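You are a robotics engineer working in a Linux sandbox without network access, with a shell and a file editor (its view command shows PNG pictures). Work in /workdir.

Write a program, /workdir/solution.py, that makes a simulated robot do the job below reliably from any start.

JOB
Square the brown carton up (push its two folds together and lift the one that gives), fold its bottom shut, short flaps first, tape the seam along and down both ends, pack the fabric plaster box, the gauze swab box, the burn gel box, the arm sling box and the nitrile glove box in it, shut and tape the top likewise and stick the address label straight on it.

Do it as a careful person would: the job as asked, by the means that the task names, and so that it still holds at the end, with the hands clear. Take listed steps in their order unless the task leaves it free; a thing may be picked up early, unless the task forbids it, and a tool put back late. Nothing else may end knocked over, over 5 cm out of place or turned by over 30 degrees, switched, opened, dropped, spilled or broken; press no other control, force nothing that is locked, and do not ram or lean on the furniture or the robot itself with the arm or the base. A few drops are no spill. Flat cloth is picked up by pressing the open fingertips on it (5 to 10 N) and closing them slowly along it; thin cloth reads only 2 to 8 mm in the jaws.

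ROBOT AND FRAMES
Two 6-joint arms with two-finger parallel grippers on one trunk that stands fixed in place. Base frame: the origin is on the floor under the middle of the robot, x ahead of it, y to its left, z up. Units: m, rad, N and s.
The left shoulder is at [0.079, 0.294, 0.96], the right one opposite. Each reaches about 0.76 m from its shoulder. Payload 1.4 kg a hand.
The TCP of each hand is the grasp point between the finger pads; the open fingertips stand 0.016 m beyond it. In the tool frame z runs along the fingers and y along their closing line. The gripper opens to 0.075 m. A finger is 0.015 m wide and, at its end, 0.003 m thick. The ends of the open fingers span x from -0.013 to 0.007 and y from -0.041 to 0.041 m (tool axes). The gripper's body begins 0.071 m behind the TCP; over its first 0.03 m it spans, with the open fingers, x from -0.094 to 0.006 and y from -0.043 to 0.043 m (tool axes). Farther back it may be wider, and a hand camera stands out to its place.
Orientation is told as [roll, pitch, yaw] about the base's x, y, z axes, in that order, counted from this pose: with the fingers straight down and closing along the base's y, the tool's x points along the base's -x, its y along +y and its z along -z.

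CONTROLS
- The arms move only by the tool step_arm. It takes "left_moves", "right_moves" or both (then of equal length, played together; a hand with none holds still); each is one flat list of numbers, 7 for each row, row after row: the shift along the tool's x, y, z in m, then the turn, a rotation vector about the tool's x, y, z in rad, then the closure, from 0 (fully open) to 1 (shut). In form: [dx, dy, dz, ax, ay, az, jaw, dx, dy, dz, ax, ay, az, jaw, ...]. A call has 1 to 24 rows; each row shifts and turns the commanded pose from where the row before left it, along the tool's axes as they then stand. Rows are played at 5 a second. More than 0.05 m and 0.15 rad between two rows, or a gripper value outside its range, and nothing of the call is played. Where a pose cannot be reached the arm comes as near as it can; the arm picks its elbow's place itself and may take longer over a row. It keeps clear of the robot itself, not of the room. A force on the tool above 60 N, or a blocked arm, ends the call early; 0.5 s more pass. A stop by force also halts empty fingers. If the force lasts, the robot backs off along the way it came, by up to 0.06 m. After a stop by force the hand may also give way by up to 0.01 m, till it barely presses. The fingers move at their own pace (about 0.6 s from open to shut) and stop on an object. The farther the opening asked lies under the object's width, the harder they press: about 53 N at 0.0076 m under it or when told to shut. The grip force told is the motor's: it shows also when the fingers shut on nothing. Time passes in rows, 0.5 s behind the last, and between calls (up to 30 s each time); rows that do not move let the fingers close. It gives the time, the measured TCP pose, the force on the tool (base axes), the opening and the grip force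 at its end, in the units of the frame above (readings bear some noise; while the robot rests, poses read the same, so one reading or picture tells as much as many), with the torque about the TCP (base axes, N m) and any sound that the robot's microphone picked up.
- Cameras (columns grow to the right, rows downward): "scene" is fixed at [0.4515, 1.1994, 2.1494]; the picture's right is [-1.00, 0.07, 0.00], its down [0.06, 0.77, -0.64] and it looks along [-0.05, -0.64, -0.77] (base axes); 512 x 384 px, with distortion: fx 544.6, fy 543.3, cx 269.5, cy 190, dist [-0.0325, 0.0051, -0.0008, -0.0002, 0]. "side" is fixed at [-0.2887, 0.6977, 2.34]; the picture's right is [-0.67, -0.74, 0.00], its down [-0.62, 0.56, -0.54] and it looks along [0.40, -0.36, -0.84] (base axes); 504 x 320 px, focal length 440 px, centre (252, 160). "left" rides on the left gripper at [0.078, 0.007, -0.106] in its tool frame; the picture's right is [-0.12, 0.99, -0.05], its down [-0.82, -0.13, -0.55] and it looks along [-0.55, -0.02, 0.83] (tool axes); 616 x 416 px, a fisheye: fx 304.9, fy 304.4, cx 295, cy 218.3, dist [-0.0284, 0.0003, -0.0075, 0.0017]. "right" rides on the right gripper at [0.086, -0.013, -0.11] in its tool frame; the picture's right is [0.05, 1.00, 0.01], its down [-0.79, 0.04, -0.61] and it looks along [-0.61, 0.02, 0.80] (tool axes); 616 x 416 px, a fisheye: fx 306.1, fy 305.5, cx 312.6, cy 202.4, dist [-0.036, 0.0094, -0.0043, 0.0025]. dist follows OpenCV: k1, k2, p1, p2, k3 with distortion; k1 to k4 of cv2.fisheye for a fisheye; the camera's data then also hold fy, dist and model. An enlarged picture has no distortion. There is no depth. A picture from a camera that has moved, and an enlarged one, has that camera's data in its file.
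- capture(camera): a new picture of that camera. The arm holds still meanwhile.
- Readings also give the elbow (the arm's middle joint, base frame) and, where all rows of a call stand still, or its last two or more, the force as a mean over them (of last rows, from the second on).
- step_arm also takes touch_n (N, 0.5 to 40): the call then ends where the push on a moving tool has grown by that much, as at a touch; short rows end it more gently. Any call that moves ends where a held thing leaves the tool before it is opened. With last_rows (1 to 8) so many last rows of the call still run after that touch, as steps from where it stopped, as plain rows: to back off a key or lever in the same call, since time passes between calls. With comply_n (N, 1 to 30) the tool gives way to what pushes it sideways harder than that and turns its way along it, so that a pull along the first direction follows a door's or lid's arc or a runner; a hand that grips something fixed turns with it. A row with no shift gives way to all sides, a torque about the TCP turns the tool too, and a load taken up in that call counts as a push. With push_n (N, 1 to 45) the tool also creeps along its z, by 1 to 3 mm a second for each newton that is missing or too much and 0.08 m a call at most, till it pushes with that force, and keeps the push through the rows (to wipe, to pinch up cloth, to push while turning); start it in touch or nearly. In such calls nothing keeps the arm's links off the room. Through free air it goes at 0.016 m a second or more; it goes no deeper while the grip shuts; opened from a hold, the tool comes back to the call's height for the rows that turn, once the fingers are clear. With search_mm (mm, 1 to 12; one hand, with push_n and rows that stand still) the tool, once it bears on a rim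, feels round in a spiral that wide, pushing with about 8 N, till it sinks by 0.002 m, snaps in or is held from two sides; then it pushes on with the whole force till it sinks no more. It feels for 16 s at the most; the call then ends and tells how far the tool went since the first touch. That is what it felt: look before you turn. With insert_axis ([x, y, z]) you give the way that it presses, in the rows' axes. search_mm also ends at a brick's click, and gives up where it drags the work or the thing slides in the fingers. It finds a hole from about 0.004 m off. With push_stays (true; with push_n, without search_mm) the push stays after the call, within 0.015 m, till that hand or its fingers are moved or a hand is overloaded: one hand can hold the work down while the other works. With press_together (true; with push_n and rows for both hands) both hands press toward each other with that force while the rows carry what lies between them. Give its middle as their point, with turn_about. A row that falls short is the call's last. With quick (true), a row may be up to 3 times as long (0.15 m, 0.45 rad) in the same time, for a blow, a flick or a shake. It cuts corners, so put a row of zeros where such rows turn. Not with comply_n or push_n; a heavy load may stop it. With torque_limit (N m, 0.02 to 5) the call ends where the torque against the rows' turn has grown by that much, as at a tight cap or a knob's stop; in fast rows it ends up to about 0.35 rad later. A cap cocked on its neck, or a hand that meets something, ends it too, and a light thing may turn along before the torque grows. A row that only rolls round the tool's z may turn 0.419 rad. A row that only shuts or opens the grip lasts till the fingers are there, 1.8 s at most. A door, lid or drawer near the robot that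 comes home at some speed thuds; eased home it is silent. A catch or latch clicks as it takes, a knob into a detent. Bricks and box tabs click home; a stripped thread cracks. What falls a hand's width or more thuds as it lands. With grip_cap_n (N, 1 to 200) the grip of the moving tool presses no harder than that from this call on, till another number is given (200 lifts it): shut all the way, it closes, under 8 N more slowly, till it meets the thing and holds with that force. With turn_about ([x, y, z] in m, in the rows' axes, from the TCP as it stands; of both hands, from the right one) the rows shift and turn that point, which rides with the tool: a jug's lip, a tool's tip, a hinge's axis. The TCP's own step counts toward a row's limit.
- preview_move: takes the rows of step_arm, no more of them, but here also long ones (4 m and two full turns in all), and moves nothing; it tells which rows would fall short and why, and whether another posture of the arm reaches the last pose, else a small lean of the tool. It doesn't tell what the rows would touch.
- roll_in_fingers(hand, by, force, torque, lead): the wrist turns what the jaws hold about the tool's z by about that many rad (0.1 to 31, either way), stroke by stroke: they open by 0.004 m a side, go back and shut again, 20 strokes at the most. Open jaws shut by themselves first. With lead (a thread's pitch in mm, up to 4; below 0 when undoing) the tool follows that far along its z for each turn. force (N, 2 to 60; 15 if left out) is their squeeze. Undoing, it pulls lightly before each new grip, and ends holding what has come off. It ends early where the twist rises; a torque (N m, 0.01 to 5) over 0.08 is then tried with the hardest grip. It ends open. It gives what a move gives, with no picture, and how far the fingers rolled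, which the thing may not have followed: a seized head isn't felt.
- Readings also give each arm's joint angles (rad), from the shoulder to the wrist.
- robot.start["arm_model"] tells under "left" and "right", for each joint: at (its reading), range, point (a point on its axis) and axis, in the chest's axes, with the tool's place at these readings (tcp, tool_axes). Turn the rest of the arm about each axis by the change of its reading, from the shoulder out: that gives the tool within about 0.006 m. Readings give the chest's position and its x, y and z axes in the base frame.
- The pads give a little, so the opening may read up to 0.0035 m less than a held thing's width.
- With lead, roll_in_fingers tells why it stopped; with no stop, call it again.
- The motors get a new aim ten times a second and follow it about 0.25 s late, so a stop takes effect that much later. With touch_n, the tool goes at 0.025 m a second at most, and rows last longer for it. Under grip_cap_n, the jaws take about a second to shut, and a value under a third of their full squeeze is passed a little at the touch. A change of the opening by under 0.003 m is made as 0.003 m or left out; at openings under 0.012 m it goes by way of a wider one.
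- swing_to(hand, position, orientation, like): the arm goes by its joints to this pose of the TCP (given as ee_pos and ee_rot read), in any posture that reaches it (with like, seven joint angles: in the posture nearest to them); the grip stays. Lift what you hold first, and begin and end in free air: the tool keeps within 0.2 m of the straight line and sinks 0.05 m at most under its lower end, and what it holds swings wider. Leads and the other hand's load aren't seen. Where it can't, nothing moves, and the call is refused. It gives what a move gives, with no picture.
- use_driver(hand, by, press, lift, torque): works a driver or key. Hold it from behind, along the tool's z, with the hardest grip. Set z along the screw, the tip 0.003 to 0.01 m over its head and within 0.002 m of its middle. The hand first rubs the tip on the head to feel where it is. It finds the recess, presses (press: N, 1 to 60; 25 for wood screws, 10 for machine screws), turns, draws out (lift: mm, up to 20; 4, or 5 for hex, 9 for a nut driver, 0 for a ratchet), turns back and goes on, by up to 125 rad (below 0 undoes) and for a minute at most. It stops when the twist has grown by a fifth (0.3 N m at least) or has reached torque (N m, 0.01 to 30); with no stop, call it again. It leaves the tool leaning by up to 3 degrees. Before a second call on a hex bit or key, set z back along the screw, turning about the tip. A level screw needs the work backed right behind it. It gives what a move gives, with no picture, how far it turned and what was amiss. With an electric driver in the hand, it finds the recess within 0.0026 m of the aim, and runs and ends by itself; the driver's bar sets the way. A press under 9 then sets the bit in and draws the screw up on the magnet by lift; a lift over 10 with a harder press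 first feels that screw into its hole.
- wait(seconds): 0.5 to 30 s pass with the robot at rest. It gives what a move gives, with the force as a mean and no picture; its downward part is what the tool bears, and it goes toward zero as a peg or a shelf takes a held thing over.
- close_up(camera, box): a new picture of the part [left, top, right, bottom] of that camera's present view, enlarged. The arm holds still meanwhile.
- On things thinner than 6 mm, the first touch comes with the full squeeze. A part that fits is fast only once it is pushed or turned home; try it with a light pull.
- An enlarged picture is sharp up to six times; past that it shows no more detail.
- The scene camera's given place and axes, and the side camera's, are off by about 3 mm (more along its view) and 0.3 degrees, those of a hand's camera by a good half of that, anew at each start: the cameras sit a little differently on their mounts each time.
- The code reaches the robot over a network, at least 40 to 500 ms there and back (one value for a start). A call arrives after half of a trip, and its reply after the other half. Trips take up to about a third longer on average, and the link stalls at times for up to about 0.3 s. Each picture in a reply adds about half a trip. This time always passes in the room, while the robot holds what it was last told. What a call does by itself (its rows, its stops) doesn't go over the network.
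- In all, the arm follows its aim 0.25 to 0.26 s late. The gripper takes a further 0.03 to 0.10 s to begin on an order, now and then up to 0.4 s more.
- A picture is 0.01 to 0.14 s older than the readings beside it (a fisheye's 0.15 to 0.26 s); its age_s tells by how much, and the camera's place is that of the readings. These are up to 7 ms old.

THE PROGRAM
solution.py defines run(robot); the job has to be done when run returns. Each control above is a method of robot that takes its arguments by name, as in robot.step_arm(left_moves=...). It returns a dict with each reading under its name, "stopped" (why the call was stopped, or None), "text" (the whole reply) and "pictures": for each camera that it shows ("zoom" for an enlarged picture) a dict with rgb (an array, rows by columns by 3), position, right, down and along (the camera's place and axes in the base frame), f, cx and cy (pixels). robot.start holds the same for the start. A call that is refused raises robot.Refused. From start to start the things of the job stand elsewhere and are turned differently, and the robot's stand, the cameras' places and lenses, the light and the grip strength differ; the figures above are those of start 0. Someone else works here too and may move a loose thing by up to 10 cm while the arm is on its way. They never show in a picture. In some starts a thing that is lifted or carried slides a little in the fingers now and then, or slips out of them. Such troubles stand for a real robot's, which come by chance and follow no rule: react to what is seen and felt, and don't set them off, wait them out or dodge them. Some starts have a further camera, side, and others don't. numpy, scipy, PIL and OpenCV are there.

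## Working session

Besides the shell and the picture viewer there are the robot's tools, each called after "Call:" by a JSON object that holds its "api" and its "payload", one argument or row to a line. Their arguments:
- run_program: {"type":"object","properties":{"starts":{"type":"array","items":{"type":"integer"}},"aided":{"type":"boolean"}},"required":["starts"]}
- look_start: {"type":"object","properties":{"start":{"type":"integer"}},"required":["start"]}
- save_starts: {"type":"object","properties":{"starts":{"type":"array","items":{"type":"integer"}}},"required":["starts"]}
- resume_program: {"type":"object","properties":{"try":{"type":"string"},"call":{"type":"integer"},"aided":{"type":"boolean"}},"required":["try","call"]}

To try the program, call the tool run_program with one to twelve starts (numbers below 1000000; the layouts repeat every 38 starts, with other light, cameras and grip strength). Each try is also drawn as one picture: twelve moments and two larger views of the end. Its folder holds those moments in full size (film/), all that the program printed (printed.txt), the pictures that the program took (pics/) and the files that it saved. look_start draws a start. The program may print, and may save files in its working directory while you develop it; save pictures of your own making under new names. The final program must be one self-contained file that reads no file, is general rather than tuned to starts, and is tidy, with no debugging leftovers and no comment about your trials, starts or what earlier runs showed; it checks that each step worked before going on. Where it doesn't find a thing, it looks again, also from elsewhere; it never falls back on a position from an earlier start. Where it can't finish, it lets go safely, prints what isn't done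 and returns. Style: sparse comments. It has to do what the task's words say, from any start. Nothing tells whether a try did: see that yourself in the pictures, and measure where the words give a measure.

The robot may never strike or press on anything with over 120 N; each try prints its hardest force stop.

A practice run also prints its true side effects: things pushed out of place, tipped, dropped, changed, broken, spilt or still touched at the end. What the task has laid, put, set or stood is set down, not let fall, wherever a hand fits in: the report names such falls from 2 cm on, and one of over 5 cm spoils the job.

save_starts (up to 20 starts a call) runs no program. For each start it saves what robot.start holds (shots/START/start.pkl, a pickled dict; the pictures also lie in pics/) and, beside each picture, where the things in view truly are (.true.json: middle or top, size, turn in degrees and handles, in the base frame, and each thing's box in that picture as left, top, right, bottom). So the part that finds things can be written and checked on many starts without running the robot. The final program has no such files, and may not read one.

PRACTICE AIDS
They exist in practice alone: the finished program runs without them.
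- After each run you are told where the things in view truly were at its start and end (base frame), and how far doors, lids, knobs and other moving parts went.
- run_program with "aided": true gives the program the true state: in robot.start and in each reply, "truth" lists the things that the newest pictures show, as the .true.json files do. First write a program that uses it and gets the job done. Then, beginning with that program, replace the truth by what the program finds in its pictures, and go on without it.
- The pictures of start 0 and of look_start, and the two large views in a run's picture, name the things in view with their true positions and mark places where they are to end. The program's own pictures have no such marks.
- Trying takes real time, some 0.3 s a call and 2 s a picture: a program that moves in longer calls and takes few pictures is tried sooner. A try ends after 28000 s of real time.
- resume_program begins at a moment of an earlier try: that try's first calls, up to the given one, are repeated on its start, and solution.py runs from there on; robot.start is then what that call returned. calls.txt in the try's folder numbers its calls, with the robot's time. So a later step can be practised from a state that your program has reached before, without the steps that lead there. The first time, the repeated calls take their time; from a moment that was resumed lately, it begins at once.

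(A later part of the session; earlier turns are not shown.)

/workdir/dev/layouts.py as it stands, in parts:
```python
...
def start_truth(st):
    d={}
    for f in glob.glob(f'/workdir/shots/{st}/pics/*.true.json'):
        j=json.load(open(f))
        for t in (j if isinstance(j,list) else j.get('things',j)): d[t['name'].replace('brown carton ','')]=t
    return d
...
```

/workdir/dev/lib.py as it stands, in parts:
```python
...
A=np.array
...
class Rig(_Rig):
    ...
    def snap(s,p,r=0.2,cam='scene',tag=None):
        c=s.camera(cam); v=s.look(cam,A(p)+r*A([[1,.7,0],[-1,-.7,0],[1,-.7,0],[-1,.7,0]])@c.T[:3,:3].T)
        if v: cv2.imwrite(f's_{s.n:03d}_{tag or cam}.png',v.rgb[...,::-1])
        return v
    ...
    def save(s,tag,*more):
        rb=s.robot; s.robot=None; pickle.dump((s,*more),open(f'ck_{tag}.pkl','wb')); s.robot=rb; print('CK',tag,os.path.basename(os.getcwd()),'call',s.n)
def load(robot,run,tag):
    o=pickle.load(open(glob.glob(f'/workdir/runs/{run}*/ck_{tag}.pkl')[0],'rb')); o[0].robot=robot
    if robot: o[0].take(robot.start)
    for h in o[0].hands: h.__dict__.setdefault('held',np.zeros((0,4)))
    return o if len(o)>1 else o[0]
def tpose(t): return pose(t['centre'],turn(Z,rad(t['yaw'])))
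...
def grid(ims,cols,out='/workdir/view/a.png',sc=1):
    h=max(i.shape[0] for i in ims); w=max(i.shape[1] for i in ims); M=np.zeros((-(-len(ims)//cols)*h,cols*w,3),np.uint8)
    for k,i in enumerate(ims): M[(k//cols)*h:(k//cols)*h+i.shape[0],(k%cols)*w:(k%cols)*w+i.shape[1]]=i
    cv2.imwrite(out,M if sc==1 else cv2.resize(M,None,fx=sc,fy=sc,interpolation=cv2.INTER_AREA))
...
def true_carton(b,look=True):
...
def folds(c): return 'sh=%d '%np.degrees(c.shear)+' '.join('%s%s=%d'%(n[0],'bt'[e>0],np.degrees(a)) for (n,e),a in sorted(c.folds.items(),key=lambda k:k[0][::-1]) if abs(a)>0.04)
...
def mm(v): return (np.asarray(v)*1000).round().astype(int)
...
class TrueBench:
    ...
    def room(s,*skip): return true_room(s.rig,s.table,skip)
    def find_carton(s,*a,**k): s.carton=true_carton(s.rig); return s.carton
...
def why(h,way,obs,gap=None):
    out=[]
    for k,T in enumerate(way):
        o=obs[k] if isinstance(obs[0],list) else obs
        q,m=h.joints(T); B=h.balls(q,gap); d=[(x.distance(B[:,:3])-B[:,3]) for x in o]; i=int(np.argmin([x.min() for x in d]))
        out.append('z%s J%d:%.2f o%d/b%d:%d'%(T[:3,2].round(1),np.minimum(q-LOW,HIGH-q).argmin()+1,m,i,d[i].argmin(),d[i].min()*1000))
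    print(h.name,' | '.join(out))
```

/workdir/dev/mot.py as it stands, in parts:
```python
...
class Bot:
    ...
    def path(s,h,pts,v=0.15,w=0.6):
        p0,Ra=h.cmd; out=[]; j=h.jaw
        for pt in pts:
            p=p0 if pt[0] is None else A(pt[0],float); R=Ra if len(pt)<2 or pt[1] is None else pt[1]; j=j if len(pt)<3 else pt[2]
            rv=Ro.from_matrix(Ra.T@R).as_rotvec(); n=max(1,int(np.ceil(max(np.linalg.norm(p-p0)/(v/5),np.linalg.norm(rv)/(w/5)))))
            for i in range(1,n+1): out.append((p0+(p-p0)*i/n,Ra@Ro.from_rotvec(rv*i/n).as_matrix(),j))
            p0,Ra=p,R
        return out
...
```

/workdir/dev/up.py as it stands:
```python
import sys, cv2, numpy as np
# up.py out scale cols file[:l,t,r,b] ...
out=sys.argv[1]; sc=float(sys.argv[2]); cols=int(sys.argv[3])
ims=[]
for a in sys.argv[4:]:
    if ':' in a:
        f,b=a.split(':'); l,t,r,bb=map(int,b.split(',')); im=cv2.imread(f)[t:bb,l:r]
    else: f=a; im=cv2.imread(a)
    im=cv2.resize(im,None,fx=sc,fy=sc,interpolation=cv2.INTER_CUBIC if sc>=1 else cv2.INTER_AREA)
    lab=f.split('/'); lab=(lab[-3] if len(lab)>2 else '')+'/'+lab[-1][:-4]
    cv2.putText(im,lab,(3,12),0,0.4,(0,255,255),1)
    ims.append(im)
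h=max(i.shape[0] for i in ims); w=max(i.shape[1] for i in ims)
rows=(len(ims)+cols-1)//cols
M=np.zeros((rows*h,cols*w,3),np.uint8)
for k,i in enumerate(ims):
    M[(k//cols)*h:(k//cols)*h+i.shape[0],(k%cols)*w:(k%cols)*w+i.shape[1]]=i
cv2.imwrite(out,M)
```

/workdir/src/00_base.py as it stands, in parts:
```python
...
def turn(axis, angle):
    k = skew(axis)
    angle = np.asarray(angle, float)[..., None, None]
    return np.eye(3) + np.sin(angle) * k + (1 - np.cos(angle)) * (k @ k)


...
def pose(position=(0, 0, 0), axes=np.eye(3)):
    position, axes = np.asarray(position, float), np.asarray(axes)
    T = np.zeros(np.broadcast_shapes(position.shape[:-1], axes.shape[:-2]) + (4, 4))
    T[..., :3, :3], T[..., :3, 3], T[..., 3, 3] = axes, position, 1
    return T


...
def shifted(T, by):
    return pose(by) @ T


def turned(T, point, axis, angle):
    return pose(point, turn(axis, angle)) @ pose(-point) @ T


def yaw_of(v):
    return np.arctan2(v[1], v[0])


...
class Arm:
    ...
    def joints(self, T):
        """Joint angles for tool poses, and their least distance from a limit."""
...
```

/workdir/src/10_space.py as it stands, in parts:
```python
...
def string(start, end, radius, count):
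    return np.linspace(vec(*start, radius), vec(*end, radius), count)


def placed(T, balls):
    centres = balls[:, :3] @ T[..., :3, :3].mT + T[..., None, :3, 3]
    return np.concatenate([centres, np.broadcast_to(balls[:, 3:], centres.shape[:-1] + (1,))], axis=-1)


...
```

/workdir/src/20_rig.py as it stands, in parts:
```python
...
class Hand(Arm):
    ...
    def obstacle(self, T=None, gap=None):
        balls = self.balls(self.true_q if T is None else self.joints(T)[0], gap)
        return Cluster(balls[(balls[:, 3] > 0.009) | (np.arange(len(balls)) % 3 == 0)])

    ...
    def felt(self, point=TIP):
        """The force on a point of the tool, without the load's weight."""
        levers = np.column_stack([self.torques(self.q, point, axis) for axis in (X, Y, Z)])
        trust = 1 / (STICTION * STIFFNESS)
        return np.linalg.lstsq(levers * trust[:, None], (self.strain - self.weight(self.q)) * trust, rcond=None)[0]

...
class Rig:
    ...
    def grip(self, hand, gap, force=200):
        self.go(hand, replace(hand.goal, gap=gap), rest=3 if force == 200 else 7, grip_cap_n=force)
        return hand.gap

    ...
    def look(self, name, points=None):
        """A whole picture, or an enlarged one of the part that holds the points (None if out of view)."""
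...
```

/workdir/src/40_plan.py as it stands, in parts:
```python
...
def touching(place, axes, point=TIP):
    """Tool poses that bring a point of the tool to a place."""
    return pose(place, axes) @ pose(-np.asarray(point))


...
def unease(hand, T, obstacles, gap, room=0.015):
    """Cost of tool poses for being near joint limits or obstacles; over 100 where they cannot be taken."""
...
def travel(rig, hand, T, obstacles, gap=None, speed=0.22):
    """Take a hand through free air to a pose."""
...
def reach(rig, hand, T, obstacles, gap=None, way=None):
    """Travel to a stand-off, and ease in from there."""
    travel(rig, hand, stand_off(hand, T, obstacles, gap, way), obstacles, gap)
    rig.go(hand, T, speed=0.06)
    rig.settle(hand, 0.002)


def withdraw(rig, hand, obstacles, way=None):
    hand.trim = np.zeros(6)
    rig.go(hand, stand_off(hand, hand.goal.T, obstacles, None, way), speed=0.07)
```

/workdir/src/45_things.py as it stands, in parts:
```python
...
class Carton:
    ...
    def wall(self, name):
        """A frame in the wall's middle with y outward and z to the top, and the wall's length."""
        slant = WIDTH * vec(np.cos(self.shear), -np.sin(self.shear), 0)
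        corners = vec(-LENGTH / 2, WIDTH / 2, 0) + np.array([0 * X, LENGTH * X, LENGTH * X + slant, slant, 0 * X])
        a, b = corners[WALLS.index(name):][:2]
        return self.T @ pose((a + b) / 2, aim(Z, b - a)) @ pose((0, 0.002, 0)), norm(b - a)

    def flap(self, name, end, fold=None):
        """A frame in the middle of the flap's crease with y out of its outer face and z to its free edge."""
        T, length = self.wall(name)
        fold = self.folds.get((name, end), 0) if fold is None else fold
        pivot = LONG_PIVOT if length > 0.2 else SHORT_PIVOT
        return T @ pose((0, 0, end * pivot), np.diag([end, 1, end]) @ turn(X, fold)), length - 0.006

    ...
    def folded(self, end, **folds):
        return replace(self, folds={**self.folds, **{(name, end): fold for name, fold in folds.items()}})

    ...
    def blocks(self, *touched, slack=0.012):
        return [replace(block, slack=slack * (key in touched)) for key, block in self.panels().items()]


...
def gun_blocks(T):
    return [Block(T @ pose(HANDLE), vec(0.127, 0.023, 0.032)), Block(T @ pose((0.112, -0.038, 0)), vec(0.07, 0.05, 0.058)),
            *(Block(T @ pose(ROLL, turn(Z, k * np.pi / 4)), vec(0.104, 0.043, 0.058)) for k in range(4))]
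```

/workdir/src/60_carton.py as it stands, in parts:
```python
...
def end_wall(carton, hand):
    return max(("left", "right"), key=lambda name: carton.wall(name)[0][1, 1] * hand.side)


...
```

Call:
{"api": "resume_program", "payload": {
  "try": "046_start30",
  "call": 230,
  "aided": true
}}

```text
start 30: the program ran to its end; ended at 343 s after 71 calls; force stops 0; side effects: none; picture: runs/052_start30/film.png
truly, at the start (base frame, m): brown carton middle [0.361, -0.005, 0.746], turned -88.0 degrees; fabric plaster box middle [0.604, -0.515, 0.756], turned -148.0 degrees; brown carton inside top [0.317, -0.007, 0.823], turned -88.0 degrees; gauze swab box middle [0.336, 0.217, 0.762], turned -99.0 degrees; burn gel box middle [0.359, 0.325, 0.758], turned -162.0 degrees; arm sling box middle [0.453, 0.254, 0.758], turned -43.0 degrees; nitrile glove box middle [0.254, -0.473, 0.759], turned 69.0 degrees; address label middle [0.66, 0.171, 0.819], turned -98.0 degrees; red tape gun middle [0.393, -0.344, 0.773], turned -47.0 degrees; brown carton right bottom flap middle [0.282, -0.192, 0.748], turned to -0.0 degrees (shut 90.0, open 0.0); brown carton right wall middle [0.367, -0.19, 0.748], turned to 2.0 degrees (shut 90.0, open 0.0); brown carton back bottom flap middle [0.277, -0.157, 0.754], turned to 0.0 degrees (shut 90.0, open 0.0); brown carton back wall middle [0.366, -0.155, 0.754], turned to 178.0 degrees (shut 90.0, open 0.0); brown carton back top flap middle [0.455, -0.152, 0.754], turned to 0.0 degrees (shut 90.0, open 0.0)
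truly, at the end (base frame, m): brown carton middle [0.47, -0.043, 0.87], turned 109.0 degrees; fabric plaster box middle [0.604, -0.515, 0.756], turned -148.0 degrees; brown carton inside top [0.398, -0.068, 0.915], turned 109.0 degrees; gauze swab box middle [0.334, 0.222, 0.762], turned -98.0 degrees; burn gel box middle [0.359, 0.325, 0.758], turned -162.0 degrees; arm sling box middle [0.453, 0.254, 0.758], turned -43.0 degrees; nitrile glove box middle [0.254, -0.473, 0.759], turned 69.0 degrees; address label middle [0.66, 0.171, 0.819], turned -98.0 degrees; brown carton back bottom flap middle [0.353, -0.079, 0.944], turned to 53.0 degrees (shut 90.0, open 0.0); brown carton front bottom flap middle [0.451, -0.05, 0.953], turned to 32.4 degrees (shut 90.0, open 0.0); brown carton right bottom flap middle [0.372, 0.003, 0.918], turned to 88.5 degrees (shut 90.0, open 0.0); brown carton left bottom flap middle [0.423, -0.135, 0.918], turned to 87.6 degrees (shut 90.0, open 0.0); brown carton right wall middle [0.36, 0.039, 0.87], turned to 88.1 degrees (shut 90.0, open 0.0); brown carton back wall middle [0.324, -0.09, 0.87], turned to 91.9 degrees (shut 90.0, open 0.0); brown carton left wall middle [0.434, -0.172, 0.87], turned to 88.1 degrees (shut 90.0, open 0.0); brown carton right top flap middle [0.36, 0.039, 0.785], turned to -0.0 degrees (shut 90.0, open 0.0)
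truly, parts that move: brown carton right bottom flap turns from 90 (shut) to 0 (open) degrees: -0 at the start, -0 to 96.3 on the way, 88.5 at the end; brown carton right wall turns from 90 (shut) to 0 (open) degrees: 2 at the start, 2 to 89.2 on the way, 88.1 at the end; brown carton back bottom flap turns from 90 (shut) to 0 (open) degrees: 0 at the start, -1.9 to 90.3 on the way, 53 at the end; brown carton back wall turns from 90 (shut) to 0 (open) degrees: 178 at the start, 90.8 to 178 on the way, 91.9 at the end; brown carton back top flap turns from 90 (shut) to 0 (open) degrees: 0 at the start, 0 to 0.6 on the way, 0.6 at the end; brown carton left bottom flap turns from 90 (shut) to 0 (open) degrees: 78.2 at the start, 78.1 to 103 on the way, 87.6 at the end; brown carton front bottom flap turns from 90 (shut) to 0 (open) degrees: -1.5 at the start, -1.5 to 58.5 on the way, 32.4 at the end; brown carton left wall turns from 90 (shut) to 0 (open) degrees: 87.4 at the start, 87.4 to 89.2 on the way, 88.1 at the end
right z[-0.2  0.6 -0.7] J6:0.38 o23/b72:0
7.455102952771855 [-0.073  0.194 -0.978]
left z[ 0.3 -0.9 -0.2] J5:0.62 o17/b39:27 | z[ 0.4 -0.9 -0.2] J3:0.73 o17/b19:29 | z[ 0.4 -0.9 -0.2] J3:0.60 o17/b23:44 | z[ 0.5 -0.9 -0.1] J3:0.47 o23/b72:33 | z[ 0.5 -0.9 -0.1] J4:0.35 o23/b68:10 | z[ 0.5 -0.8 -0.1] J4:0.11 o23/b68:6
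1.921542481915088
right z[ 0.9  0.2 -0.2] J3:0.51 o24/b11:10 | z[ 0.9  0.2 -0.2] J3:0.54 o24/b11:10 | z[ 0.9  0.2 -0.2] J3:0.56 o24/b15:10 | z[ 0.9  0.2 -0.2] J3:0.58 o24/b15:10 | z[ 0.9  0.2 -0.2] J3:0.59 o24/b15:10 | z[ 0.9  0.2 -0.2] J3:0.60 o24/b15:10 | z[ 0.9  0.2 -0.5] J3:0.79 o24/b11:10 | z[ 0.9  0.2 -0.5] J3:0.78 o24/b11:10 | z[ 0.9  0.2 -0.5] J3:0.76 o24/b11:10 | z[ 0.9  0.2 -0.5] J3:0.73 o24/b11:10
[-0.135 -0.434 -0.891]
pinch sh=87 lb=78 rb=76 [424 -56 870] [-0.35  0.94 -0.  ] 0.0 [-0.3  0.3  0.1] [ 0.1 -0.2 -0.6]
down sh=87 lb=103 rb=96 [424 -56 870] [-0.35  0.94 -0.  ] 0.0 [-0.1  0.1  0.1] [ 0.6 -0.3  2.1]
out sh=88 fb=44 lb=88 rb=84 [422 -53 870] [-0.37  0.93 -0.  ] -0.0 [-2.4  2.8  3.9] [ 0.5 -0.1  0.2]
 0 sh=88 fb=44 lb=88 rb=84 [422 -53 870] [-0.37  0.93 -0.  ] 0.0 [-2.4  2.8  3.9] [-1.4 -0.4  0.3]
 10 sh=88 bb=7 fb=44 lb=88 rb=84 [422 -53 870] [-0.37  0.93 -0.  ] 0.0 [-0.8  2.3  3.8] [-3.6 -0.9  5.1]
 20 sh=88 bb=18 fb=44 lb=87 rb=85 [422 -53 870] [-0.36  0.93  0.  ] 0.0 [-0.3  2.2  3.7] [-3.5 -1.1  8.1]
 30 sh=89 bb=28 fb=44 lb=87 rb=85 [422 -53 870] [-0.37  0.93 -0.  ] -0.0 [-1.3  2.7  4. ] [-1.1 -0.4  6.7]
 40 sh=89 bb=38 fb=44 lb=87 rb=86 [423 -53 870] [-0.36  0.93 -0.  ] 0.0 [-0.8  1.8  3.7] [-2.1 -0.8  6.7]
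 50 sh=89 bb=48 fb=44 lb=87 rb=87 [423 -53 870] [-0.36  0.93 -0.  ] 0.0 [-0.9  1.6  3.8] [-0.3 -0.2  5.4]
 60 sh=89 bb=54 fb=44 lb=87 rb=87 [423 -53 870] [-0.36  0.93 -0.  ] 0.0 [-0.5  1.1  3.6] [-1.1 -0.6  5.9]
 70 sh=89 bb=63 fb=44 lb=87 rb=88 [423 -53 870] [-0.36  0.93 -0.  ] 0.0 [-0.6  1.1  3.6] [-1.  -0.6  5.5]
 80 sh=89 bb=72 fb=44 lb=88 rb=88 [423 -53 870] [-0.37  0.93  0.  ] -0.0 [-0.6  1.1  3.6] [-0.9 -0.5  5.5]
 90 sh=89 bb=82 fb=44 lb=89 rb=89 [422 -53 870] [-0.37  0.93  0.  ] -0.0 [-0.4  0.8  3.5] [1.2 0.2 4. ]
press sh=89 bb=90 fb=58 lb=90 rb=90 [418 -55 870] [-0.37  0.93  0.  ] -0.0 [-6.3  5.9  2.5] [3.4 1.6 3.6]
out sh=88 bb=90 fb=32 lb=90 rb=90 [419 -57 870] [-0.36  0.93  0.  ] -0.0 [-2.9  2.9  1. ] [3.3 1.4 3.8]
out sh=88 bb=53 fb=32 lb=87 rb=88 [398 -69 870] [-0.33  0.94 -0.  ] -0.0 [-2.6  2.6  0.9] [-1.4 -0.4  0.9]
CK f1 052_start30 call 301
```

```bash
cd /workdir && cat > dev/t.py <<'E'
from lib import *
b,w=load(None,'052_start30','f1'); L=b.left
print(L.q, L.joints(L.order)[0], L.offset, b.last['text'][:900])
E
cd dev && python3 t.py; tail -22 ../runs/052_start30/calls.txt | cut -c1-260; ls ../runs/052_start30; python3 up.py ../view/a.png 1 2 ../runs/052_start30/s_*
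```

```text
[-0.3   -0.18   2.761 -0.844  0.779  0.904] [-0.3   -0.19   2.771 -0.839  0.779  0.912] [-0.006 -0.002 -0.006  0.02  -0.027  0.028] t: 342.6
left_ee_pos: [0.3793, 0.1047, 0.9816]
left_ee_rot: [1.405, -0.777, -2.54]
left_wrist_force: [1.0, -0.9, -0.1]
left_moment: [-0.03, 0.02, 0.02]
left_gripper_width: 0.0197
left_finger_force: 0.0
left_joint angles: [0.3, -0.182, 0.0, 2.761, -0.843, 0.792, -0.904]
left_elbow: [0.034, 0.308, 1.2203]
right_ee_pos: [0.3803, -0.0602, 1.0153]
right_ee_rot: [-0.621, -1.016, 0.955]
right_wrist_force: [0.8, -0.1, -0.6]
right_moment: [0.01, -0.01, 0.05]
right_gripper_width: 0.0
right_finger_force: 26.8
right_joint angles: [0.864, -0.147, 0.0, 2.197, 0.044, 2.114, -0.056]
right_elbow: [0.048, -0.314, 1.2208]
right joints allow a turn about the tool's z of: [2.094, -1.92]
chest position: [-0.0001, 0.0001, 0.9601]
chest axes: [[1.0, 0.0, 0.0], [0.0, 1.0, 0.0], [0.0, 0.0, 1.0]]
280 324.9 s step_arm
281 325.0 s close_up
282 325.1 s close_up
283 326.1 s step_arm
284 326.2 s close_up
285 326.3 s close_up
286 327.3 s step_arm
287 332.7 s step_arm
288 335.3 s step_arm
289 335.4 s close_up
290 335.5 s close_up
291 335.6 s close_up
292 337.2 s step_arm
293 338.8 s step_arm
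294 340.4 s step_arm
295 340.5 s close_up
296 340.6 s close_up
297 342.6 s step_arm
298 342.7 s close_up
299 342.8 s close_up
300 342.9 s close_up
301 343.0 s close_up
calls.txt
ck_f1.pkl
film
film.png
pics
printed.txt
s_255_scene.png
s_291_scene.png
solution.py
```

```bash
cd /workdir && cp solution.py dev/x_fold.py
cat > dev/t.py <<'E'
from lib import *
b,w=load(None,'052_start30','f1')
def gun_at(top,d,s,h,th):
    u=-Z*np.cos(th)[:,None]-d*np.sin(th)[:,None]; ww=np.cross(Z,d); v=np.cross(ww,u)
    return pose(top+s*d+h*Z,np.stack([u,v,0*u+ww],-1))@pose(-ROLLER)
ST=[(-.1255,-.055,(-60,0)),(-.1255,0,(-30,0)),(0,.012,(-30,80)),(.1255,0,(56,80)),(.1255,-.07,(56,120)),(.1255,-.07,(35,35))]
for h in b.hands:
 for height in (.177,.103):
  for flip in (-1,1):
    print(h.name,height,'x=%+du'%flip)
    for tilt in (-30,0,25,50):
        row=[]
        for yaw in range(-90,181,15):
            best=-9
            for x,y in product((.36,.42,.48),(-.1,0,.1)):
                d=turn(Z,rad(yaw))@Y; G=pose((-.06,-.017,0),aim(-Z*np.cos(rad(tilt))+X*np.sin(rad(tilt)),flip*X))
                best=max(best,min(h.joints(gun_at(vec(x,y,.744+height),d,s,hh,rad(np.linspace(*r,7)))@G)[1].max() for s,hh,r in ST))
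            row.append('%3d'%(best*100) if best>0 else '  .')
        print('%4d'%tilt,' '.join(row))
print('    ',' '.join('%3d'%y for y in range(-90,181,15)))
E
cd dev && python3 t.py
```

```text
left 0.177 x=-1u
 -30   .   .   .   .   .   .   .   .   .   .   .   .   .   .   .   .   .   .   .
   0   .   .   .   .   .   .   .   .   .   .   .   .   .   .   .   .   .   .   .
  25   .   .   .   .   .   .   .   .   .   .   .   .   .   .   .   .   .   .   .
  50   .   .   .   .   .   .   .   .   .   .   .   .   .   .   .   .   .   .   .
left 0.177 x=+1u
 -30   .   .   .   6   .   .   .   .   .   .   .   .   .   .   .   .   .   .   .
   0   .  32  69  74  60  42  29   8   .   .   .   .   .   .   .   .   .   .   .
  25   .   .   3  53  52  50  52  11   .   .   .   .   .   .   .   .   .   .   .
  50   .   .   .   .   .   6   .   .   .   .   .   .   .   .   .   .   .   .   .
left 0.103 x=-1u
 -30   .   .   .   .   .   .   .   .   .   .   .   .   .   .   .   .   .   .   .
   0   .   .   .   .   .   .   .   .   .   .   .   .   .   .   .   .   .   .   .
  25   .   .   .   .   .   .   .   .   3   .   .   .   .   .   .   .   .   .   .
  50   .   .   .   .   .   .   .   .   .   .   .   .   .   .   .   .   .   .   .
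left 0.103 x=+1u
 -30   .   .   .   .   .   .   .   .   .   .   .   .   .   .   .   .   .   .   .
   0   .  37  49  61  39  14   .   .   .   .   .   .   .   .   .   .   .   .   .
  25   .   .  27  53  57  63  62  17   .   .   .   .   .   .   .   .   .   .   .
  50   .   .   .   .  41  40  35   .   .   .   .   .   .   .   .   .   .   .   .
right 0.177 x=-1u
 -30   .   .   .   .   .   .   .   .   .   .   .   .   .   .   .   .   .   .   .
   0   .   .   .   .   .   .   .   .   .   .   .   .   .   .   .   .   .   .   .
  25   .   .   .   .   .   .   .   .   .   .   .   .   .   .   .   .   .   .   .
  50   .   .   .   .   .   .   .   .   .   .   .   .   .   .   .   .   .   .   .
right 0.177 x=+1u
 -30   .   .   .   .   .   .   .   .   .   4   .   .   .   .   .   .   .   .   .
   0   .   .   .   .   .   8  32  60  72  75  52  36  25   1   .   .   .   .   .
  25   .   .   .   .   .   .   .   .  44  49  52  40   .   .   .   .   .   .   .
  50   .   .   .   .   .   .   .   .   .   0   1   .   .   .   .   .   .   .   .
right 0.103 x=-1u
 -30   .   .   .   .   .   .   .   .   .   .   .   .   .   .   .   .   .   .   .
   0   .   .   .   .   .   .   .   .   .   .   .   .   .   .   .   .   .   .   .
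  25   .   .   .   .   .   .   .   .   .   .   .   .   .   .   .   .   .   .   .
  50   .   .   .   .   .   .   .   .   .   .   .   .   .   .   .   .   .   .   .
right 0.103 x=+1u
 -30   .   .   .   .   .   .   .   .   .   .   .   .   .   .   .   .   .   .   .
   0   .   .   .   .   .   4  35  42  49  57  29   5   .   .   .   .   .   .   .
  25   .   .   .   .   .   .   .  22  44  61  63  59   4   .   .   .   .   .   .
  50   .   .   .   .   .   .   .   .   .  41  41  18   .   .   .   .   .   .   .
     -90 -75 -60 -45 -30 -15   0  15  30  45  60  75  90 105 120 135 150 165 180
```

```bash
cd /workdir && cat dev/layouts.py && cat > dev/t.py <<'E'
from lib import *
from layouts import *
b,w=load(None,'052_start30','f1'); h=b.right
for s in range(38):
    T=start_truth(s)
    if 'red tape gun' not in T: print(s,'-'); continue
    t=T['red tape gun']; g=tpose(t); out=[]
    for tilt in (0,15,30):
        G=pose((-.06,-.017,0),aim(-Z*np.cos(rad(tilt))+X*np.sin(rad(tilt)),X)); q,m=h.joints(g@G); out.append(int(np.degrees(q[5])))
    print(s,mm(at(g,HANDLE))[:2],t['yaw'],out,'carton',mm(T['brown carton']['centre'])[:2] if 'brown carton' in T else '',T.get('brown carton',{}).get('yaw'))
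E
cd dev && python3 t.py
```

```text
from lib import *
def start_truth(st):
    d={}
    for f in glob.glob(f'/workdir/shots/{st}/pics/*.true.json'):
        j=json.load(open(f))
        for t in (j if isinstance(j,list) else j.get('things',j)): d[t['name'].replace('brown carton ','')]=t
    return d
class Fake: pass
def layout(st):
    b=Fake(); b.T=start_truth(st); b.fresh=[t['name'] for t in b.T.values()]
    try: c=true_carton(b,False)
    except Exception as e: c=None
    return b.T,c
if __name__=='__main__':
    ims=[]
    for st in range(38):
        T,c=layout(st); im=np.full((150,270,3),255,np.uint8)
        P=lambda p:(A([(0.65-A(p)[...,1])*200,(0.85-A(p)[...,0])*200]).T).astype(np.int32)
        def box(T4,size,col): cv2.fillPoly(im,[P(at(T4,A([[-.5,-.5,0],[.5,-.5,0],[.5,.5,0],[-.5,.5,0]])*size))],col)
        if c:
            for bl in c.blocks(): cv2.fillPoly(im,[cv2.convexHull(P(bl.corners))],(120,160,200))
        for n,col in zip(BOXN+['label feeder','address label','carton leaflet'],[(0,128,255),(150,150,150),(0,0,255),(160,160,0),(200,0,150),(0,0,0),(200,255,200),(230,230,230)]):
            if n in T: box(tpose(T[n]),A(T[n]['size']),col)
        if 'red tape gun' in T:
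            G=tpose(T['red tape gun']); box(G@pose((-.09,-.017,0)),A([.127,.023,0]),(0,0,150)); cv2.circle(im,tuple(P(at(G,(.029,.008,0)))),11,(0,0,150),-1); box(G@pose((.11,-.035,0)),A([.08,.05,0]),(0,0,150))
        for y in(.3,-.3): cv2.circle(im,tuple(P([.06,y])),96,(0,200,0),1)
        cv2.putText(im,str(st),(2,12),0,.45,(0,0,0),1); im[-1]=0; im[:,-1]=0; ims.append(im)
    grid(ims,5)
0 -
1 [ 446 -330] -4.0 [179, 179, 179] carton [449 -13] -83.0
2 [ 432 -268] -53.0 [-120, -114, -111] carton [466   9] -114.0
3 [ 327 -405] -53.0 [-147, -142, -139] carton [ 437 -109] -103.0
4 [ 326 -312] 10.0 [166, 164, 163] carton [399  68] -91.0
5 [ 359 -295] 0.0 [-178, -178, -178] carton [340 115] -87.0
6 [ 389 -330] 8.0 [166, 164, 164] carton [426  40] -86.0
7 [ 319 -447] -40.0 [-169, -167, -167] carton  None
8 [ 541 -373] 36.0 [134, 131, 130] carton [467  27] -87.0
9 [ 298 -274] -31.0 [-140, -133, -127] carton  None
10 -
11 [ 278 -455] -5.0 [147, 142, 139] carton [ 425 -102] -105.0
12 [ 351 -209] -15.0 [-145, -141, -138] carton [399 133] -89.0
13 [ 394 -284] 11.0 [171, 170, 170] carton [464 102] -91.0
14 -
15 [ 479 -148] 3.0 [-162, -160, -161] carton  None
16 [ 402 -175] -1.0 [-157, -155, -155] carton [454 234] -91.0
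17 [ 331 -387] 9.0 [151, 147, 145] carton [366  37] -86.0
18 -
19 [ 249 -392] 1.0 [151, 144, 138] carton [376  -1] -98.0
20 [ 464 -291] 9.0 [172, 171, 171] carton [451  90] -80.0
21 [ 284 -285] -55.0 [-117, -107, -97] carton [421  -8] -103.0
22 [ 362 -370] -59.0 [-131, -126, -122] carton [ 374 -124] -80.0
23 -
24 [ 483 -239] 3.0 [-174, -173, -173] carton [518 137] -90.0
25 [ 433 -252] 12.0 [175, 174, 174] carton [427 103] -83.0
26 -
27 -
28 [ 306 -347] -20.0 [-170, -168, -167] carton [436 -22] -102.0
29 [ 474 -177] 18.0 [178, 178, 178] carton [449 210] -76.0
30 [ 319 -290] -47.0 [-128, -120, -113] carton [361  -5] -88.0
31 [ 471 -231] 26.0 [163, 161, 161] carton [480 177] -83.0
32 -
33 [ 315 -374] -9.0 [172, 171, 170] carton [418 -30] -96.0
34 -
35 -
36 [ 475 -337] 2.0 [172, 172, 172] carton [477  45] -96.0
37 [ 366 -187] -42.0 [-115, -108, -103] carton [316  93] -88.0
```

```bash
cd /workdir
cat > solution.py <<'E'
import sys; sys.path.insert(0,'/workdir/dev')
from lib import *
def hold(flip,tilt=.25,u=-.052): return pose((u,-.017,-.004),aim(-Z+np.tan(tilt)*X,flip*X))
def run(robot):
    b,w=load(robot,'052_start30','f1'); c=w.carton; room=w.room(); L,R=b.hands; end=BOTTOM
    g=tpose(b.T['red tape gun']); g2=turned(g,at(g,HANDLE),Z,-.3); g2=shifted(g2,vec(.02,0,0))
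    why(R,[g@hold(-1),g2@hold(-1),g2@hold(1)],w.room('red tape gun')+c.blocks(),.06)
    if robot is None: return
    def gun(): b.look('scene',at(R.T,A([[.25,.25,0],[-.25,-.25,0],[.25,-.25,0],[-.25,.25,0]]))); t=b.T['red tape gun']; print({k:v for k,v in t.items() if k not in('name','box')})
    travel(b,L,shifted(L.goal.T,vec(0,.08,.03)),room+c.blocks())
    reach(b,R,g@hold(-1),room+c.blocks(),.06); print(b.grip(R,0))
    R.load=(.5,at(inv(hold(-1)),(0,0,0)))
    b.go(R,shifted(g@hold(-1),.04*Z),speed=.05); print(R.felt(R.load[1])); gun(); b.go(R,shifted(g2@hold(-1),.04*Z),g2@hold(-1),speed=.05)
    R.load=(0,np.zeros(3)); b.go(R,g2@hold(-1),rest=2); b.grip(R,.06); withdraw(b,R,w.room('red tape gun')+gun_blocks(g2)); gun(); print(g2[:3,3],np.degrees(yaw_of(g2[:3,0])))
    g=tpose(b.T['red tape gun']); room=w.room()
    reach(b,R,g@hold(1),room+c.blocks(),.06); cv2.imwrite('s_a.png',b.look('right').rgb[...,::-1]); print(b.grip(R,0))
    R.load=(.5,at(inv(hold(1)),(0,0,0)))
    b.go(R,shifted(g@hold(1),.1*Z),speed=.05); print(R.felt(R.load[1])); gun();cv2.imwrite('s_b.png',b.look('right').rgb[...,::-1])
    v=b.look('right',at(R.T@inv(hold(1)),ROLLER+.05*A([[1,1,0],[-1,-1,0],[1,-1,0],[-1,1,0]]))); cv2.imwrite('s_c.png',v.rgb[...,::-1])
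    b.snap(at(R.T@inv(hold(1)),ROLLER),.1)
    w.find_carton(); b.save('gun',w,hold(1),g)
E
python3 -c "import solution; solution.run(None)"
```

```text
right z[ 0.2 -0.2 -1. ] J3:0.68 o0/b3:10 | z[ 0.1 -0.2 -1. ] J3:0.75 o0/b3:10 | z[ 0.1 -0.2 -1. ] J6:0.13 o0/b0:9
```

Call:
{"api": "resume_program", "payload": {
  "try": "052_start30",
  "call": 301,
  "aided": true
}}

```text
start 30: the program crashed; ended at 382 s after 23 calls; force stops 0; side effects: rc gun is still touched; picture: runs/053_start30/film.png
truly, at the start (base frame, m): brown carton middle [0.361, -0.005, 0.746], turned -88.0 degrees; fabric plaster box middle [0.604, -0.515, 0.756], turned -148.0 degrees; brown carton inside top [0.317, -0.007, 0.823], turned -88.0 degrees; gauze swab box middle [0.336, 0.217, 0.762], turned -99.0 degrees; burn gel box middle [0.359, 0.325, 0.758], turned -162.0 degrees; arm sling box middle [0.453, 0.254, 0.758], turned -43.0 degrees; nitrile glove box middle [0.254, -0.473, 0.759], turned 69.0 degrees; address label middle [0.66, 0.171, 0.819], turned -98.0 degrees; red tape gun middle [0.393, -0.344, 0.773], turned -47.0 degrees; brown carton right bottom flap middle [0.282, -0.192, 0.748], turned to -0.0 degrees (shut 90.0, open 0.0); brown carton right wall middle [0.367, -0.19, 0.748], turned to 2.0 degrees (shut 90.0, open 0.0); brown carton back bottom flap middle [0.277, -0.157, 0.754], turned to 0.0 degrees (shut 90.0, open 0.0); brown carton back wall middle [0.366, -0.155, 0.754], turned to 178.0 degrees (shut 90.0, open 0.0); brown carton back top flap middle [0.455, -0.152, 0.754], turned to 0.0 degrees (shut 90.0, open 0.0)
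truly, at the end (base frame, m): brown carton middle [0.47, -0.043, 0.87], turned 109.0 degrees; fabric plaster box middle [0.604, -0.515, 0.756], turned -148.0 degrees; brown carton inside top [0.398, -0.068, 0.915], turned 109.0 degrees; gauze swab box middle [0.334, 0.222, 0.762], turned -98.0 degrees; burn gel box middle [0.359, 0.325, 0.758], turned -162.0 degrees; arm sling box middle [0.453, 0.254, 0.758], turned -43.0 degrees; nitrile glove box middle [0.254, -0.473, 0.759], turned 69.0 degrees; address label middle [0.66, 0.171, 0.819], turned -98.0 degrees; red tape gun middle [0.392, -0.374, 0.874], turned -61.0 degrees; brown carton left wall middle [0.434, -0.172, 0.87], turned to 88.1 degrees (shut 90.0, open 0.0); brown carton right wall middle [0.36, 0.039, 0.87], turned to 88.1 degrees (shut 90.0, open 0.0); brown carton right bottom flap middle [0.372, 0.003, 0.918], turned to 88.5 degrees (shut 90.0, open 0.0); brown carton left top flap middle [0.434, -0.172, 0.785], turned to -0.0 degrees (shut 90.0, open 0.0); brown carton left bottom flap middle [0.423, -0.135, 0.918], turned to 87.6 degrees (shut 90.0, open 0.0); brown carton front bottom flap middle [0.451, -0.05, 0.953], turned to 32.4 degrees (shut 90.0, open 0.0); brown carton back wall middle [0.324, -0.09, 0.87], turned to 91.9 degrees (shut 90.0, open 0.0)
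truly, parts that move: brown carton right bottom flap turns from 90 (shut) to 0 (open) degrees: -0 at the start, -0 to 96.3 on the way, 88.5 at the end; brown carton right wall turns from 90 (shut) to 0 (open) degrees: 2 at the start, 2 to 89.2 on the way, 88.1 at the end; brown carton back bottom flap turns from 90 (shut) to 0 (open) degrees: 0 at the start, -1.9 to 90.3 on the way, 53 at the end; brown carton back wall turns from 90 (shut) to 0 (open) degrees: 178 at the start, 90.8 to 178 on the way, 91.9 at the end; brown carton back top flap turns from 90 (shut) to 0 (open) degrees: 0 at the start, 0 to 2 on the way, 2 at the end; brown carton left bottom flap turns from 90 (shut) to 0 (open) degrees: 78.2 at the start, 78.1 to 103 on the way, 87.6 at the end; brown carton front bottom flap turns from 90 (shut) to 0 (open) degrees: -1.5 at the start, -1.5 to 58.5 on the way, 32.4 at the end; brown carton left wall turns from 90 (shut) to 0 (open) degrees: 87.4 at the start, 87.4 to 89.2 on the way, 88.1 at the end
right z[ 0.2 -0.2 -1. ] J3:0.68 o0/b3:10 | z[ 0.1 -0.2 -1. ] J3:0.75 o0/b3:10 | z[ 0.1 -0.2 -1. ] J6:0.13 o0/b0:9
0.0218
[-0.014 -0.191 -0.58 ]
{'centre': [0.391, -0.356, 0.813], 'size': [0.307, 0.125, 0.058], 'yaw': -45.0, 'tilt': 0, 'foot_top_z': [0.784, 0.842], 'handles': [[0.312, -0.303, 0.813]]}
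{'centre': [0.39, -0.375, 0.773], 'size': [0.307, 0.125, 0.058], 'yaw': -61.0, 'tilt': 0, 'foot_top_z': [0.744, 0.802], 'handles': [[0.33, -0.301, 0.773]]}
[ 0.391 -0.374  0.775] -61.188733853924695
0.0218
[-0.095  0.164 -0.026]
{'centre': [0.392, -0.374, 0.874], 'size': [0.307, 0.125, 0.058], 'yaw': -61.0, 'tilt': 0, 'foot_top_z': [0.844, 0.904], 'handles': [[0.332, -0.3, 0.874]]}
Traceback (most recent call last):
  File "solution.py", line 19, in run
    v=b.look('right',at(R.T@inv(hold(1)),ROLLER+.05*A([[1,1,0],[-1,-1,0],[1,-1,0],[-1,1,0]]))); cv2.imwrite('s_c.png',v.rgb[...,::-1])
                                                                                                                      ^^^^^
AttributeError: 'NoneType' object has no attribute 'rgb'
```

```bash
cd /workdir/dev && python3 up.py ../view/a.png 1 2 ../runs/053_start30/s_*
```

```text
(no output)
```

View /workdir/view/a.png

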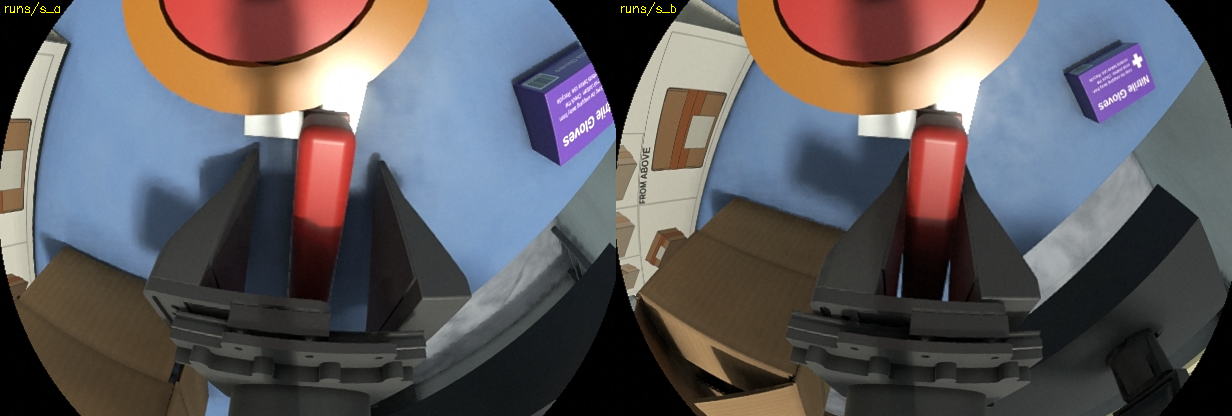

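```bash
cd /workdir && sed -i '/s_c.png/d' solution.py && cp solution.py dev/x_gun.py
```

```text
(no output)
```

Call:
{"api": "resume_program", "payload": {
  "try": "052_start30",
  "call": 301,
  "aided": true
}}

```text
start 30: the program ran to its end; ended at 378 s after 23 calls; force stops 0; side effects: rc gun is still touched; picture: runs/054_start30/film.png
truly, at the start (base frame, m): brown carton middle [0.361, -0.005, 0.746], turned -88.0 degrees; fabric plaster box middle [0.604, -0.515, 0.756], turned -148.0 degrees; brown carton inside top [0.317, -0.007, 0.823], turned -88.0 degrees; gauze swab box middle [0.336, 0.217, 0.762], turned -99.0 degrees; burn gel box middle [0.359, 0.325, 0.758], turned -162.0 degrees; arm sling box middle [0.453, 0.254, 0.758], turned -43.0 degrees; nitrile glove box middle [0.254, -0.473, 0.759], turned 69.0 degrees; address label middle [0.66, 0.171, 0.819], turned -98.0 degrees; red tape gun middle [0.393, -0.344, 0.773], turned -47.0 degrees; brown carton right bottom flap middle [0.282, -0.192, 0.748], turned to -0.0 degrees (shut 90.0, open 0.0); brown carton right wall middle [0.367, -0.19, 0.748], turned to 2.0 degrees (shut 90.0, open 0.0); brown carton back bottom flap middle [0.277, -0.157, 0.754], turned to 0.0 degrees (shut 90.0, open 0.0); brown carton back wall middle [0.366, -0.155, 0.754], turned to 178.0 degrees (shut 90.0, open 0.0); brown carton back top flap middle [0.455, -0.152, 0.754], turned to 0.0 degrees (shut 90.0, open 0.0)
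truly, at the end (base frame, m): brown carton middle [0.47, -0.043, 0.87], turned 109.0 degrees; fabric plaster box middle [0.604, -0.515, 0.756], turned -148.0 degrees; brown carton inside top [0.398, -0.068, 0.915], turned 109.0 degrees; gauze swab box middle [0.334, 0.222, 0.762], turned -98.0 degrees; burn gel box middle [0.359, 0.325, 0.758], turned -162.0 degrees; arm sling box middle [0.453, 0.254, 0.758], turned -43.0 degrees; nitrile glove box middle [0.254, -0.473, 0.759], turned 69.0 degrees; address label middle [0.66, 0.171, 0.819], turned -98.0 degrees; red tape gun middle [0.394, -0.376, 0.873], turned -61.0 degrees; brown carton left wall middle [0.434, -0.172, 0.87], turned to 88.1 degrees (shut 90.0, open 0.0); brown carton right wall middle [0.36, 0.039, 0.87], turned to 88.1 degrees (shut 90.0, open 0.0); brown carton right bottom flap middle [0.372, 0.003, 0.918], turned to 88.5 degrees (shut 90.0, open 0.0); brown carton left top flap middle [0.434, -0.172, 0.785], turned to -0.0 degrees (shut 90.0, open 0.0); brown carton left bottom flap middle [0.423, -0.135, 0.918], turned to 87.6 degrees (shut 90.0, open 0.0); brown carton front bottom flap middle [0.451, -0.05, 0.953], turned to 32.4 degrees (shut 90.0, open 0.0); brown carton back wall middle [0.324, -0.09, 0.87], turned to 91.9 degrees (shut 90.0, open 0.0)
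truly, parts that move: brown carton right bottom flap turns from 90 (shut) to 0 (open) degrees: -0 at the start, -0 to 88.5 on the way, 88.5 at the end; brown carton right wall turns from 90 (shut) to 0 (open) degrees: 2 at the start, 2 to 88.1 on the way, 88.1 at the end; brown carton back bottom flap turns from 90 (shut) to 0 (open) degrees: 0 at the start, 0 to 53 on the way, 53 at the end; brown carton back wall turns from 90 (shut) to 0 (open) degrees: 178 at the start, 91.9 to 178 on the way, 91.9 at the end; brown carton back top flap turns from 90 (shut) to 0 (open) degrees: 0 at the start, 0 to 2 on the way, 2 at the end; brown carton front bottom flap turns from 90 (shut) to 0 (open) degrees: 32.4 at the start, 32.4 to 32.4 on the way, 32.4 at the end; brown carton left bottom flap turns from 90 (shut) to 0 (open) degrees: 87.6 at the start, 87.6 to 87.6 on the way, 87.6 at the end; brown carton left wall turns from 90 (shut) to 0 (open) degrees: 88.1 at the start, 88.1 to 88.1 on the way, 88.1 at the end
right z[ 0.2 -0.2 -1. ] J3:0.68 o0/b3:10 | z[ 0.1 -0.2 -1. ] J3:0.75 o0/b3:10 | z[ 0.1 -0.2 -1. ] J6:0.13 o0/b0:9
0.0218
[ 0.441 -0.156 -1.349]
{'centre': [0.392, -0.356, 0.814], 'size': [0.307, 0.125, 0.058], 'yaw': -44.0, 'tilt': 1, 'foot_top_z': [0.784, 0.844], 'handles': [[0.313, -0.303, 0.814]]}
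{'centre': [0.393, -0.377, 0.773], 'size': [0.307, 0.125, 0.058], 'yaw': -61.0, 'tilt': 0, 'foot_top_z': [0.744, 0.802], 'handles': [[0.332, -0.303, 0.773]]}
[ 0.391 -0.374  0.775] -61.188733853924695
0.0218
[ 0.24  -0.29  -0.729]
{'centre': [0.394, -0.376, 0.874], 'size': [0.307, 0.125, 0.058], 'yaw': -61.0, 'tilt': 0, 'foot_top_z': [0.844, 0.903], 'handles': [[0.334, -0.303, 0.873]]}
CK gun 054_start30 call 324
```

```bash
cd /workdir && cat > solution.py <<'E'
import sys; sys.path.insert(0,'/workdir/dev')
from lib import *
def run(robot):
    b,w,G,g=load(robot,'054_start30','gun'); c=w.carton; room=w.room('red tape gun'); L,R=b.hands; end=BOTTOM
    R.held=placed(inv(G),np.vstack([string((-.14,-.017,0),(-.04,-.017,0),.017,5),[(*ROLL,.058)],string((.1,-.04,0),(.12,-.04,0),.033,2)]))
    d=c.wall(end_wall(c,L))[0][:3,1]; top=c.T[:3,3]+(LONG_PIVOT+CARD/2)*Z; ww=np.cross(Z,d); P=at(inv(G),ROLLER)
    def gun(s,h,th,push=(0,0)):
        th=rad(th); u=-Z*np.cos(th)-d*np.sin(th)
        return Aim(pose(top+s*d+h*Z,aim(ww,u))@pose(-ROLLER)@G,None,push[0]*d+push[1]*Z,P)
    shut=c.folded(end,front=1.57,back=1.57,left=1.57,right=1.57)
    cand=A([touching(top+.085*d,aim(-d*np.cos(dip)-Z*np.sin(dip),f*(Z-d))) for f in (1,-1) for dip in rad([40,50,60,70,80])])
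    cost=unease(L,cand,room+TRUNK+shut.blocks(('front',end),('back',end),('left',end),('right',end),slack=.03)+[R.obstacle(gun(.05,.012,-10).T)],.075); print(cost); H=cand[cost.argmin()]
    why(R,[gun(*a).T for a in((-.15,-.055,-5),(-.1255,0,-5),(0,.012,-5),(.05,.012,-10),(.1255,0,58),(.1255,-.07,58),(.1255,-.07,35))],room+TRUNK,.022)
    if robot is None: return
    def st(tag):
        k=true_carton(b); r=at(R.T,P)-top; print(tag,folds(k),mm(k.T[:3,3]),k.T[:3,0].round(2),'L',L.felt().round(1),'R',(R.felt(P)@np.column_stack([d,Z])).round(1),mm([r@d,r[2]]))
        v=b.snap(top-.06*d,.15,'side' if 'side' in b.fixed else 'scene'); ims.append(cv2.resize((255*(v.rgb[...,::-1]/255.)**.6).astype(np.uint8),(400,290)))
    ims=[]
    travel(b,R,gun(-.17,-.055,-5).T,room+c.blocks())
    reach(b,L,shifted(H,.075*Z-.009*ww),room+c.blocks(),.075,way=Z)
    b.go(L,Aim(shifted(H,.05*Z-.007*ww),None,-3*Z),Aim(shifted(H,.03*Z),None,-12*Z),Aim(H,None,-18*Z),speed=.03,rest=15); st('held')
    b.go(R,gun(-.1255,-.055,-5),gun(-.1255,-.055,-5,(3,0)),speed=.03); st('wall')
    b.go(R,gun(-.1255,-.03,-5,(3,0)),speed=.03); st('up')
    b.go(R,gun(-.1255,0,-5,(3,0)),speed=.03); st('up')
    b.go(R,gun(-.122,.0085,-5,(2,-2)),gun(-.1135,.012,-5,(0,-5)),speed=.03); st('corner')
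    b.go(R,gun(-.07,.012,-5,(0,-5)),speed=.03); st('top')
    b.go(R,gun(-.02,.012,-5,(0,-5)),speed=.03); st('top')
    b.go(R,gun(.04,.012,-5,(0,-5)),speed=.03); st('top')
    grid(ims,4); print(b.last['text'][-300:])
    w.find_carton(); b.save('half',w,G,g)
E
python3 -c "import solution; solution.run(None)"
```

```text
[10000.    10000.    10000.    10000.    10000.        0.057     0.048     0.357   113.784   146.453]
right z[ 0.9  0.3 -0.2] J3:0.69 o7/b100:66 | z[ 0.9  0.3 -0.2] J3:0.87 o7/b100:77 | z[ 0.9  0.3 -0.2] J3:0.92 o8/b103:92 | z[ 0.9  0.3 -0.2] J3:0.92 o8/b103:93 | z[ 1.   0.1 -0.1] J5:0.27 o8/b103:74 | z[ 1.   0.1 -0.1] J5:0.27 o8/b94:53 | z[ 1.   0.2 -0.2] J5:0.44 o8/b94:81
```

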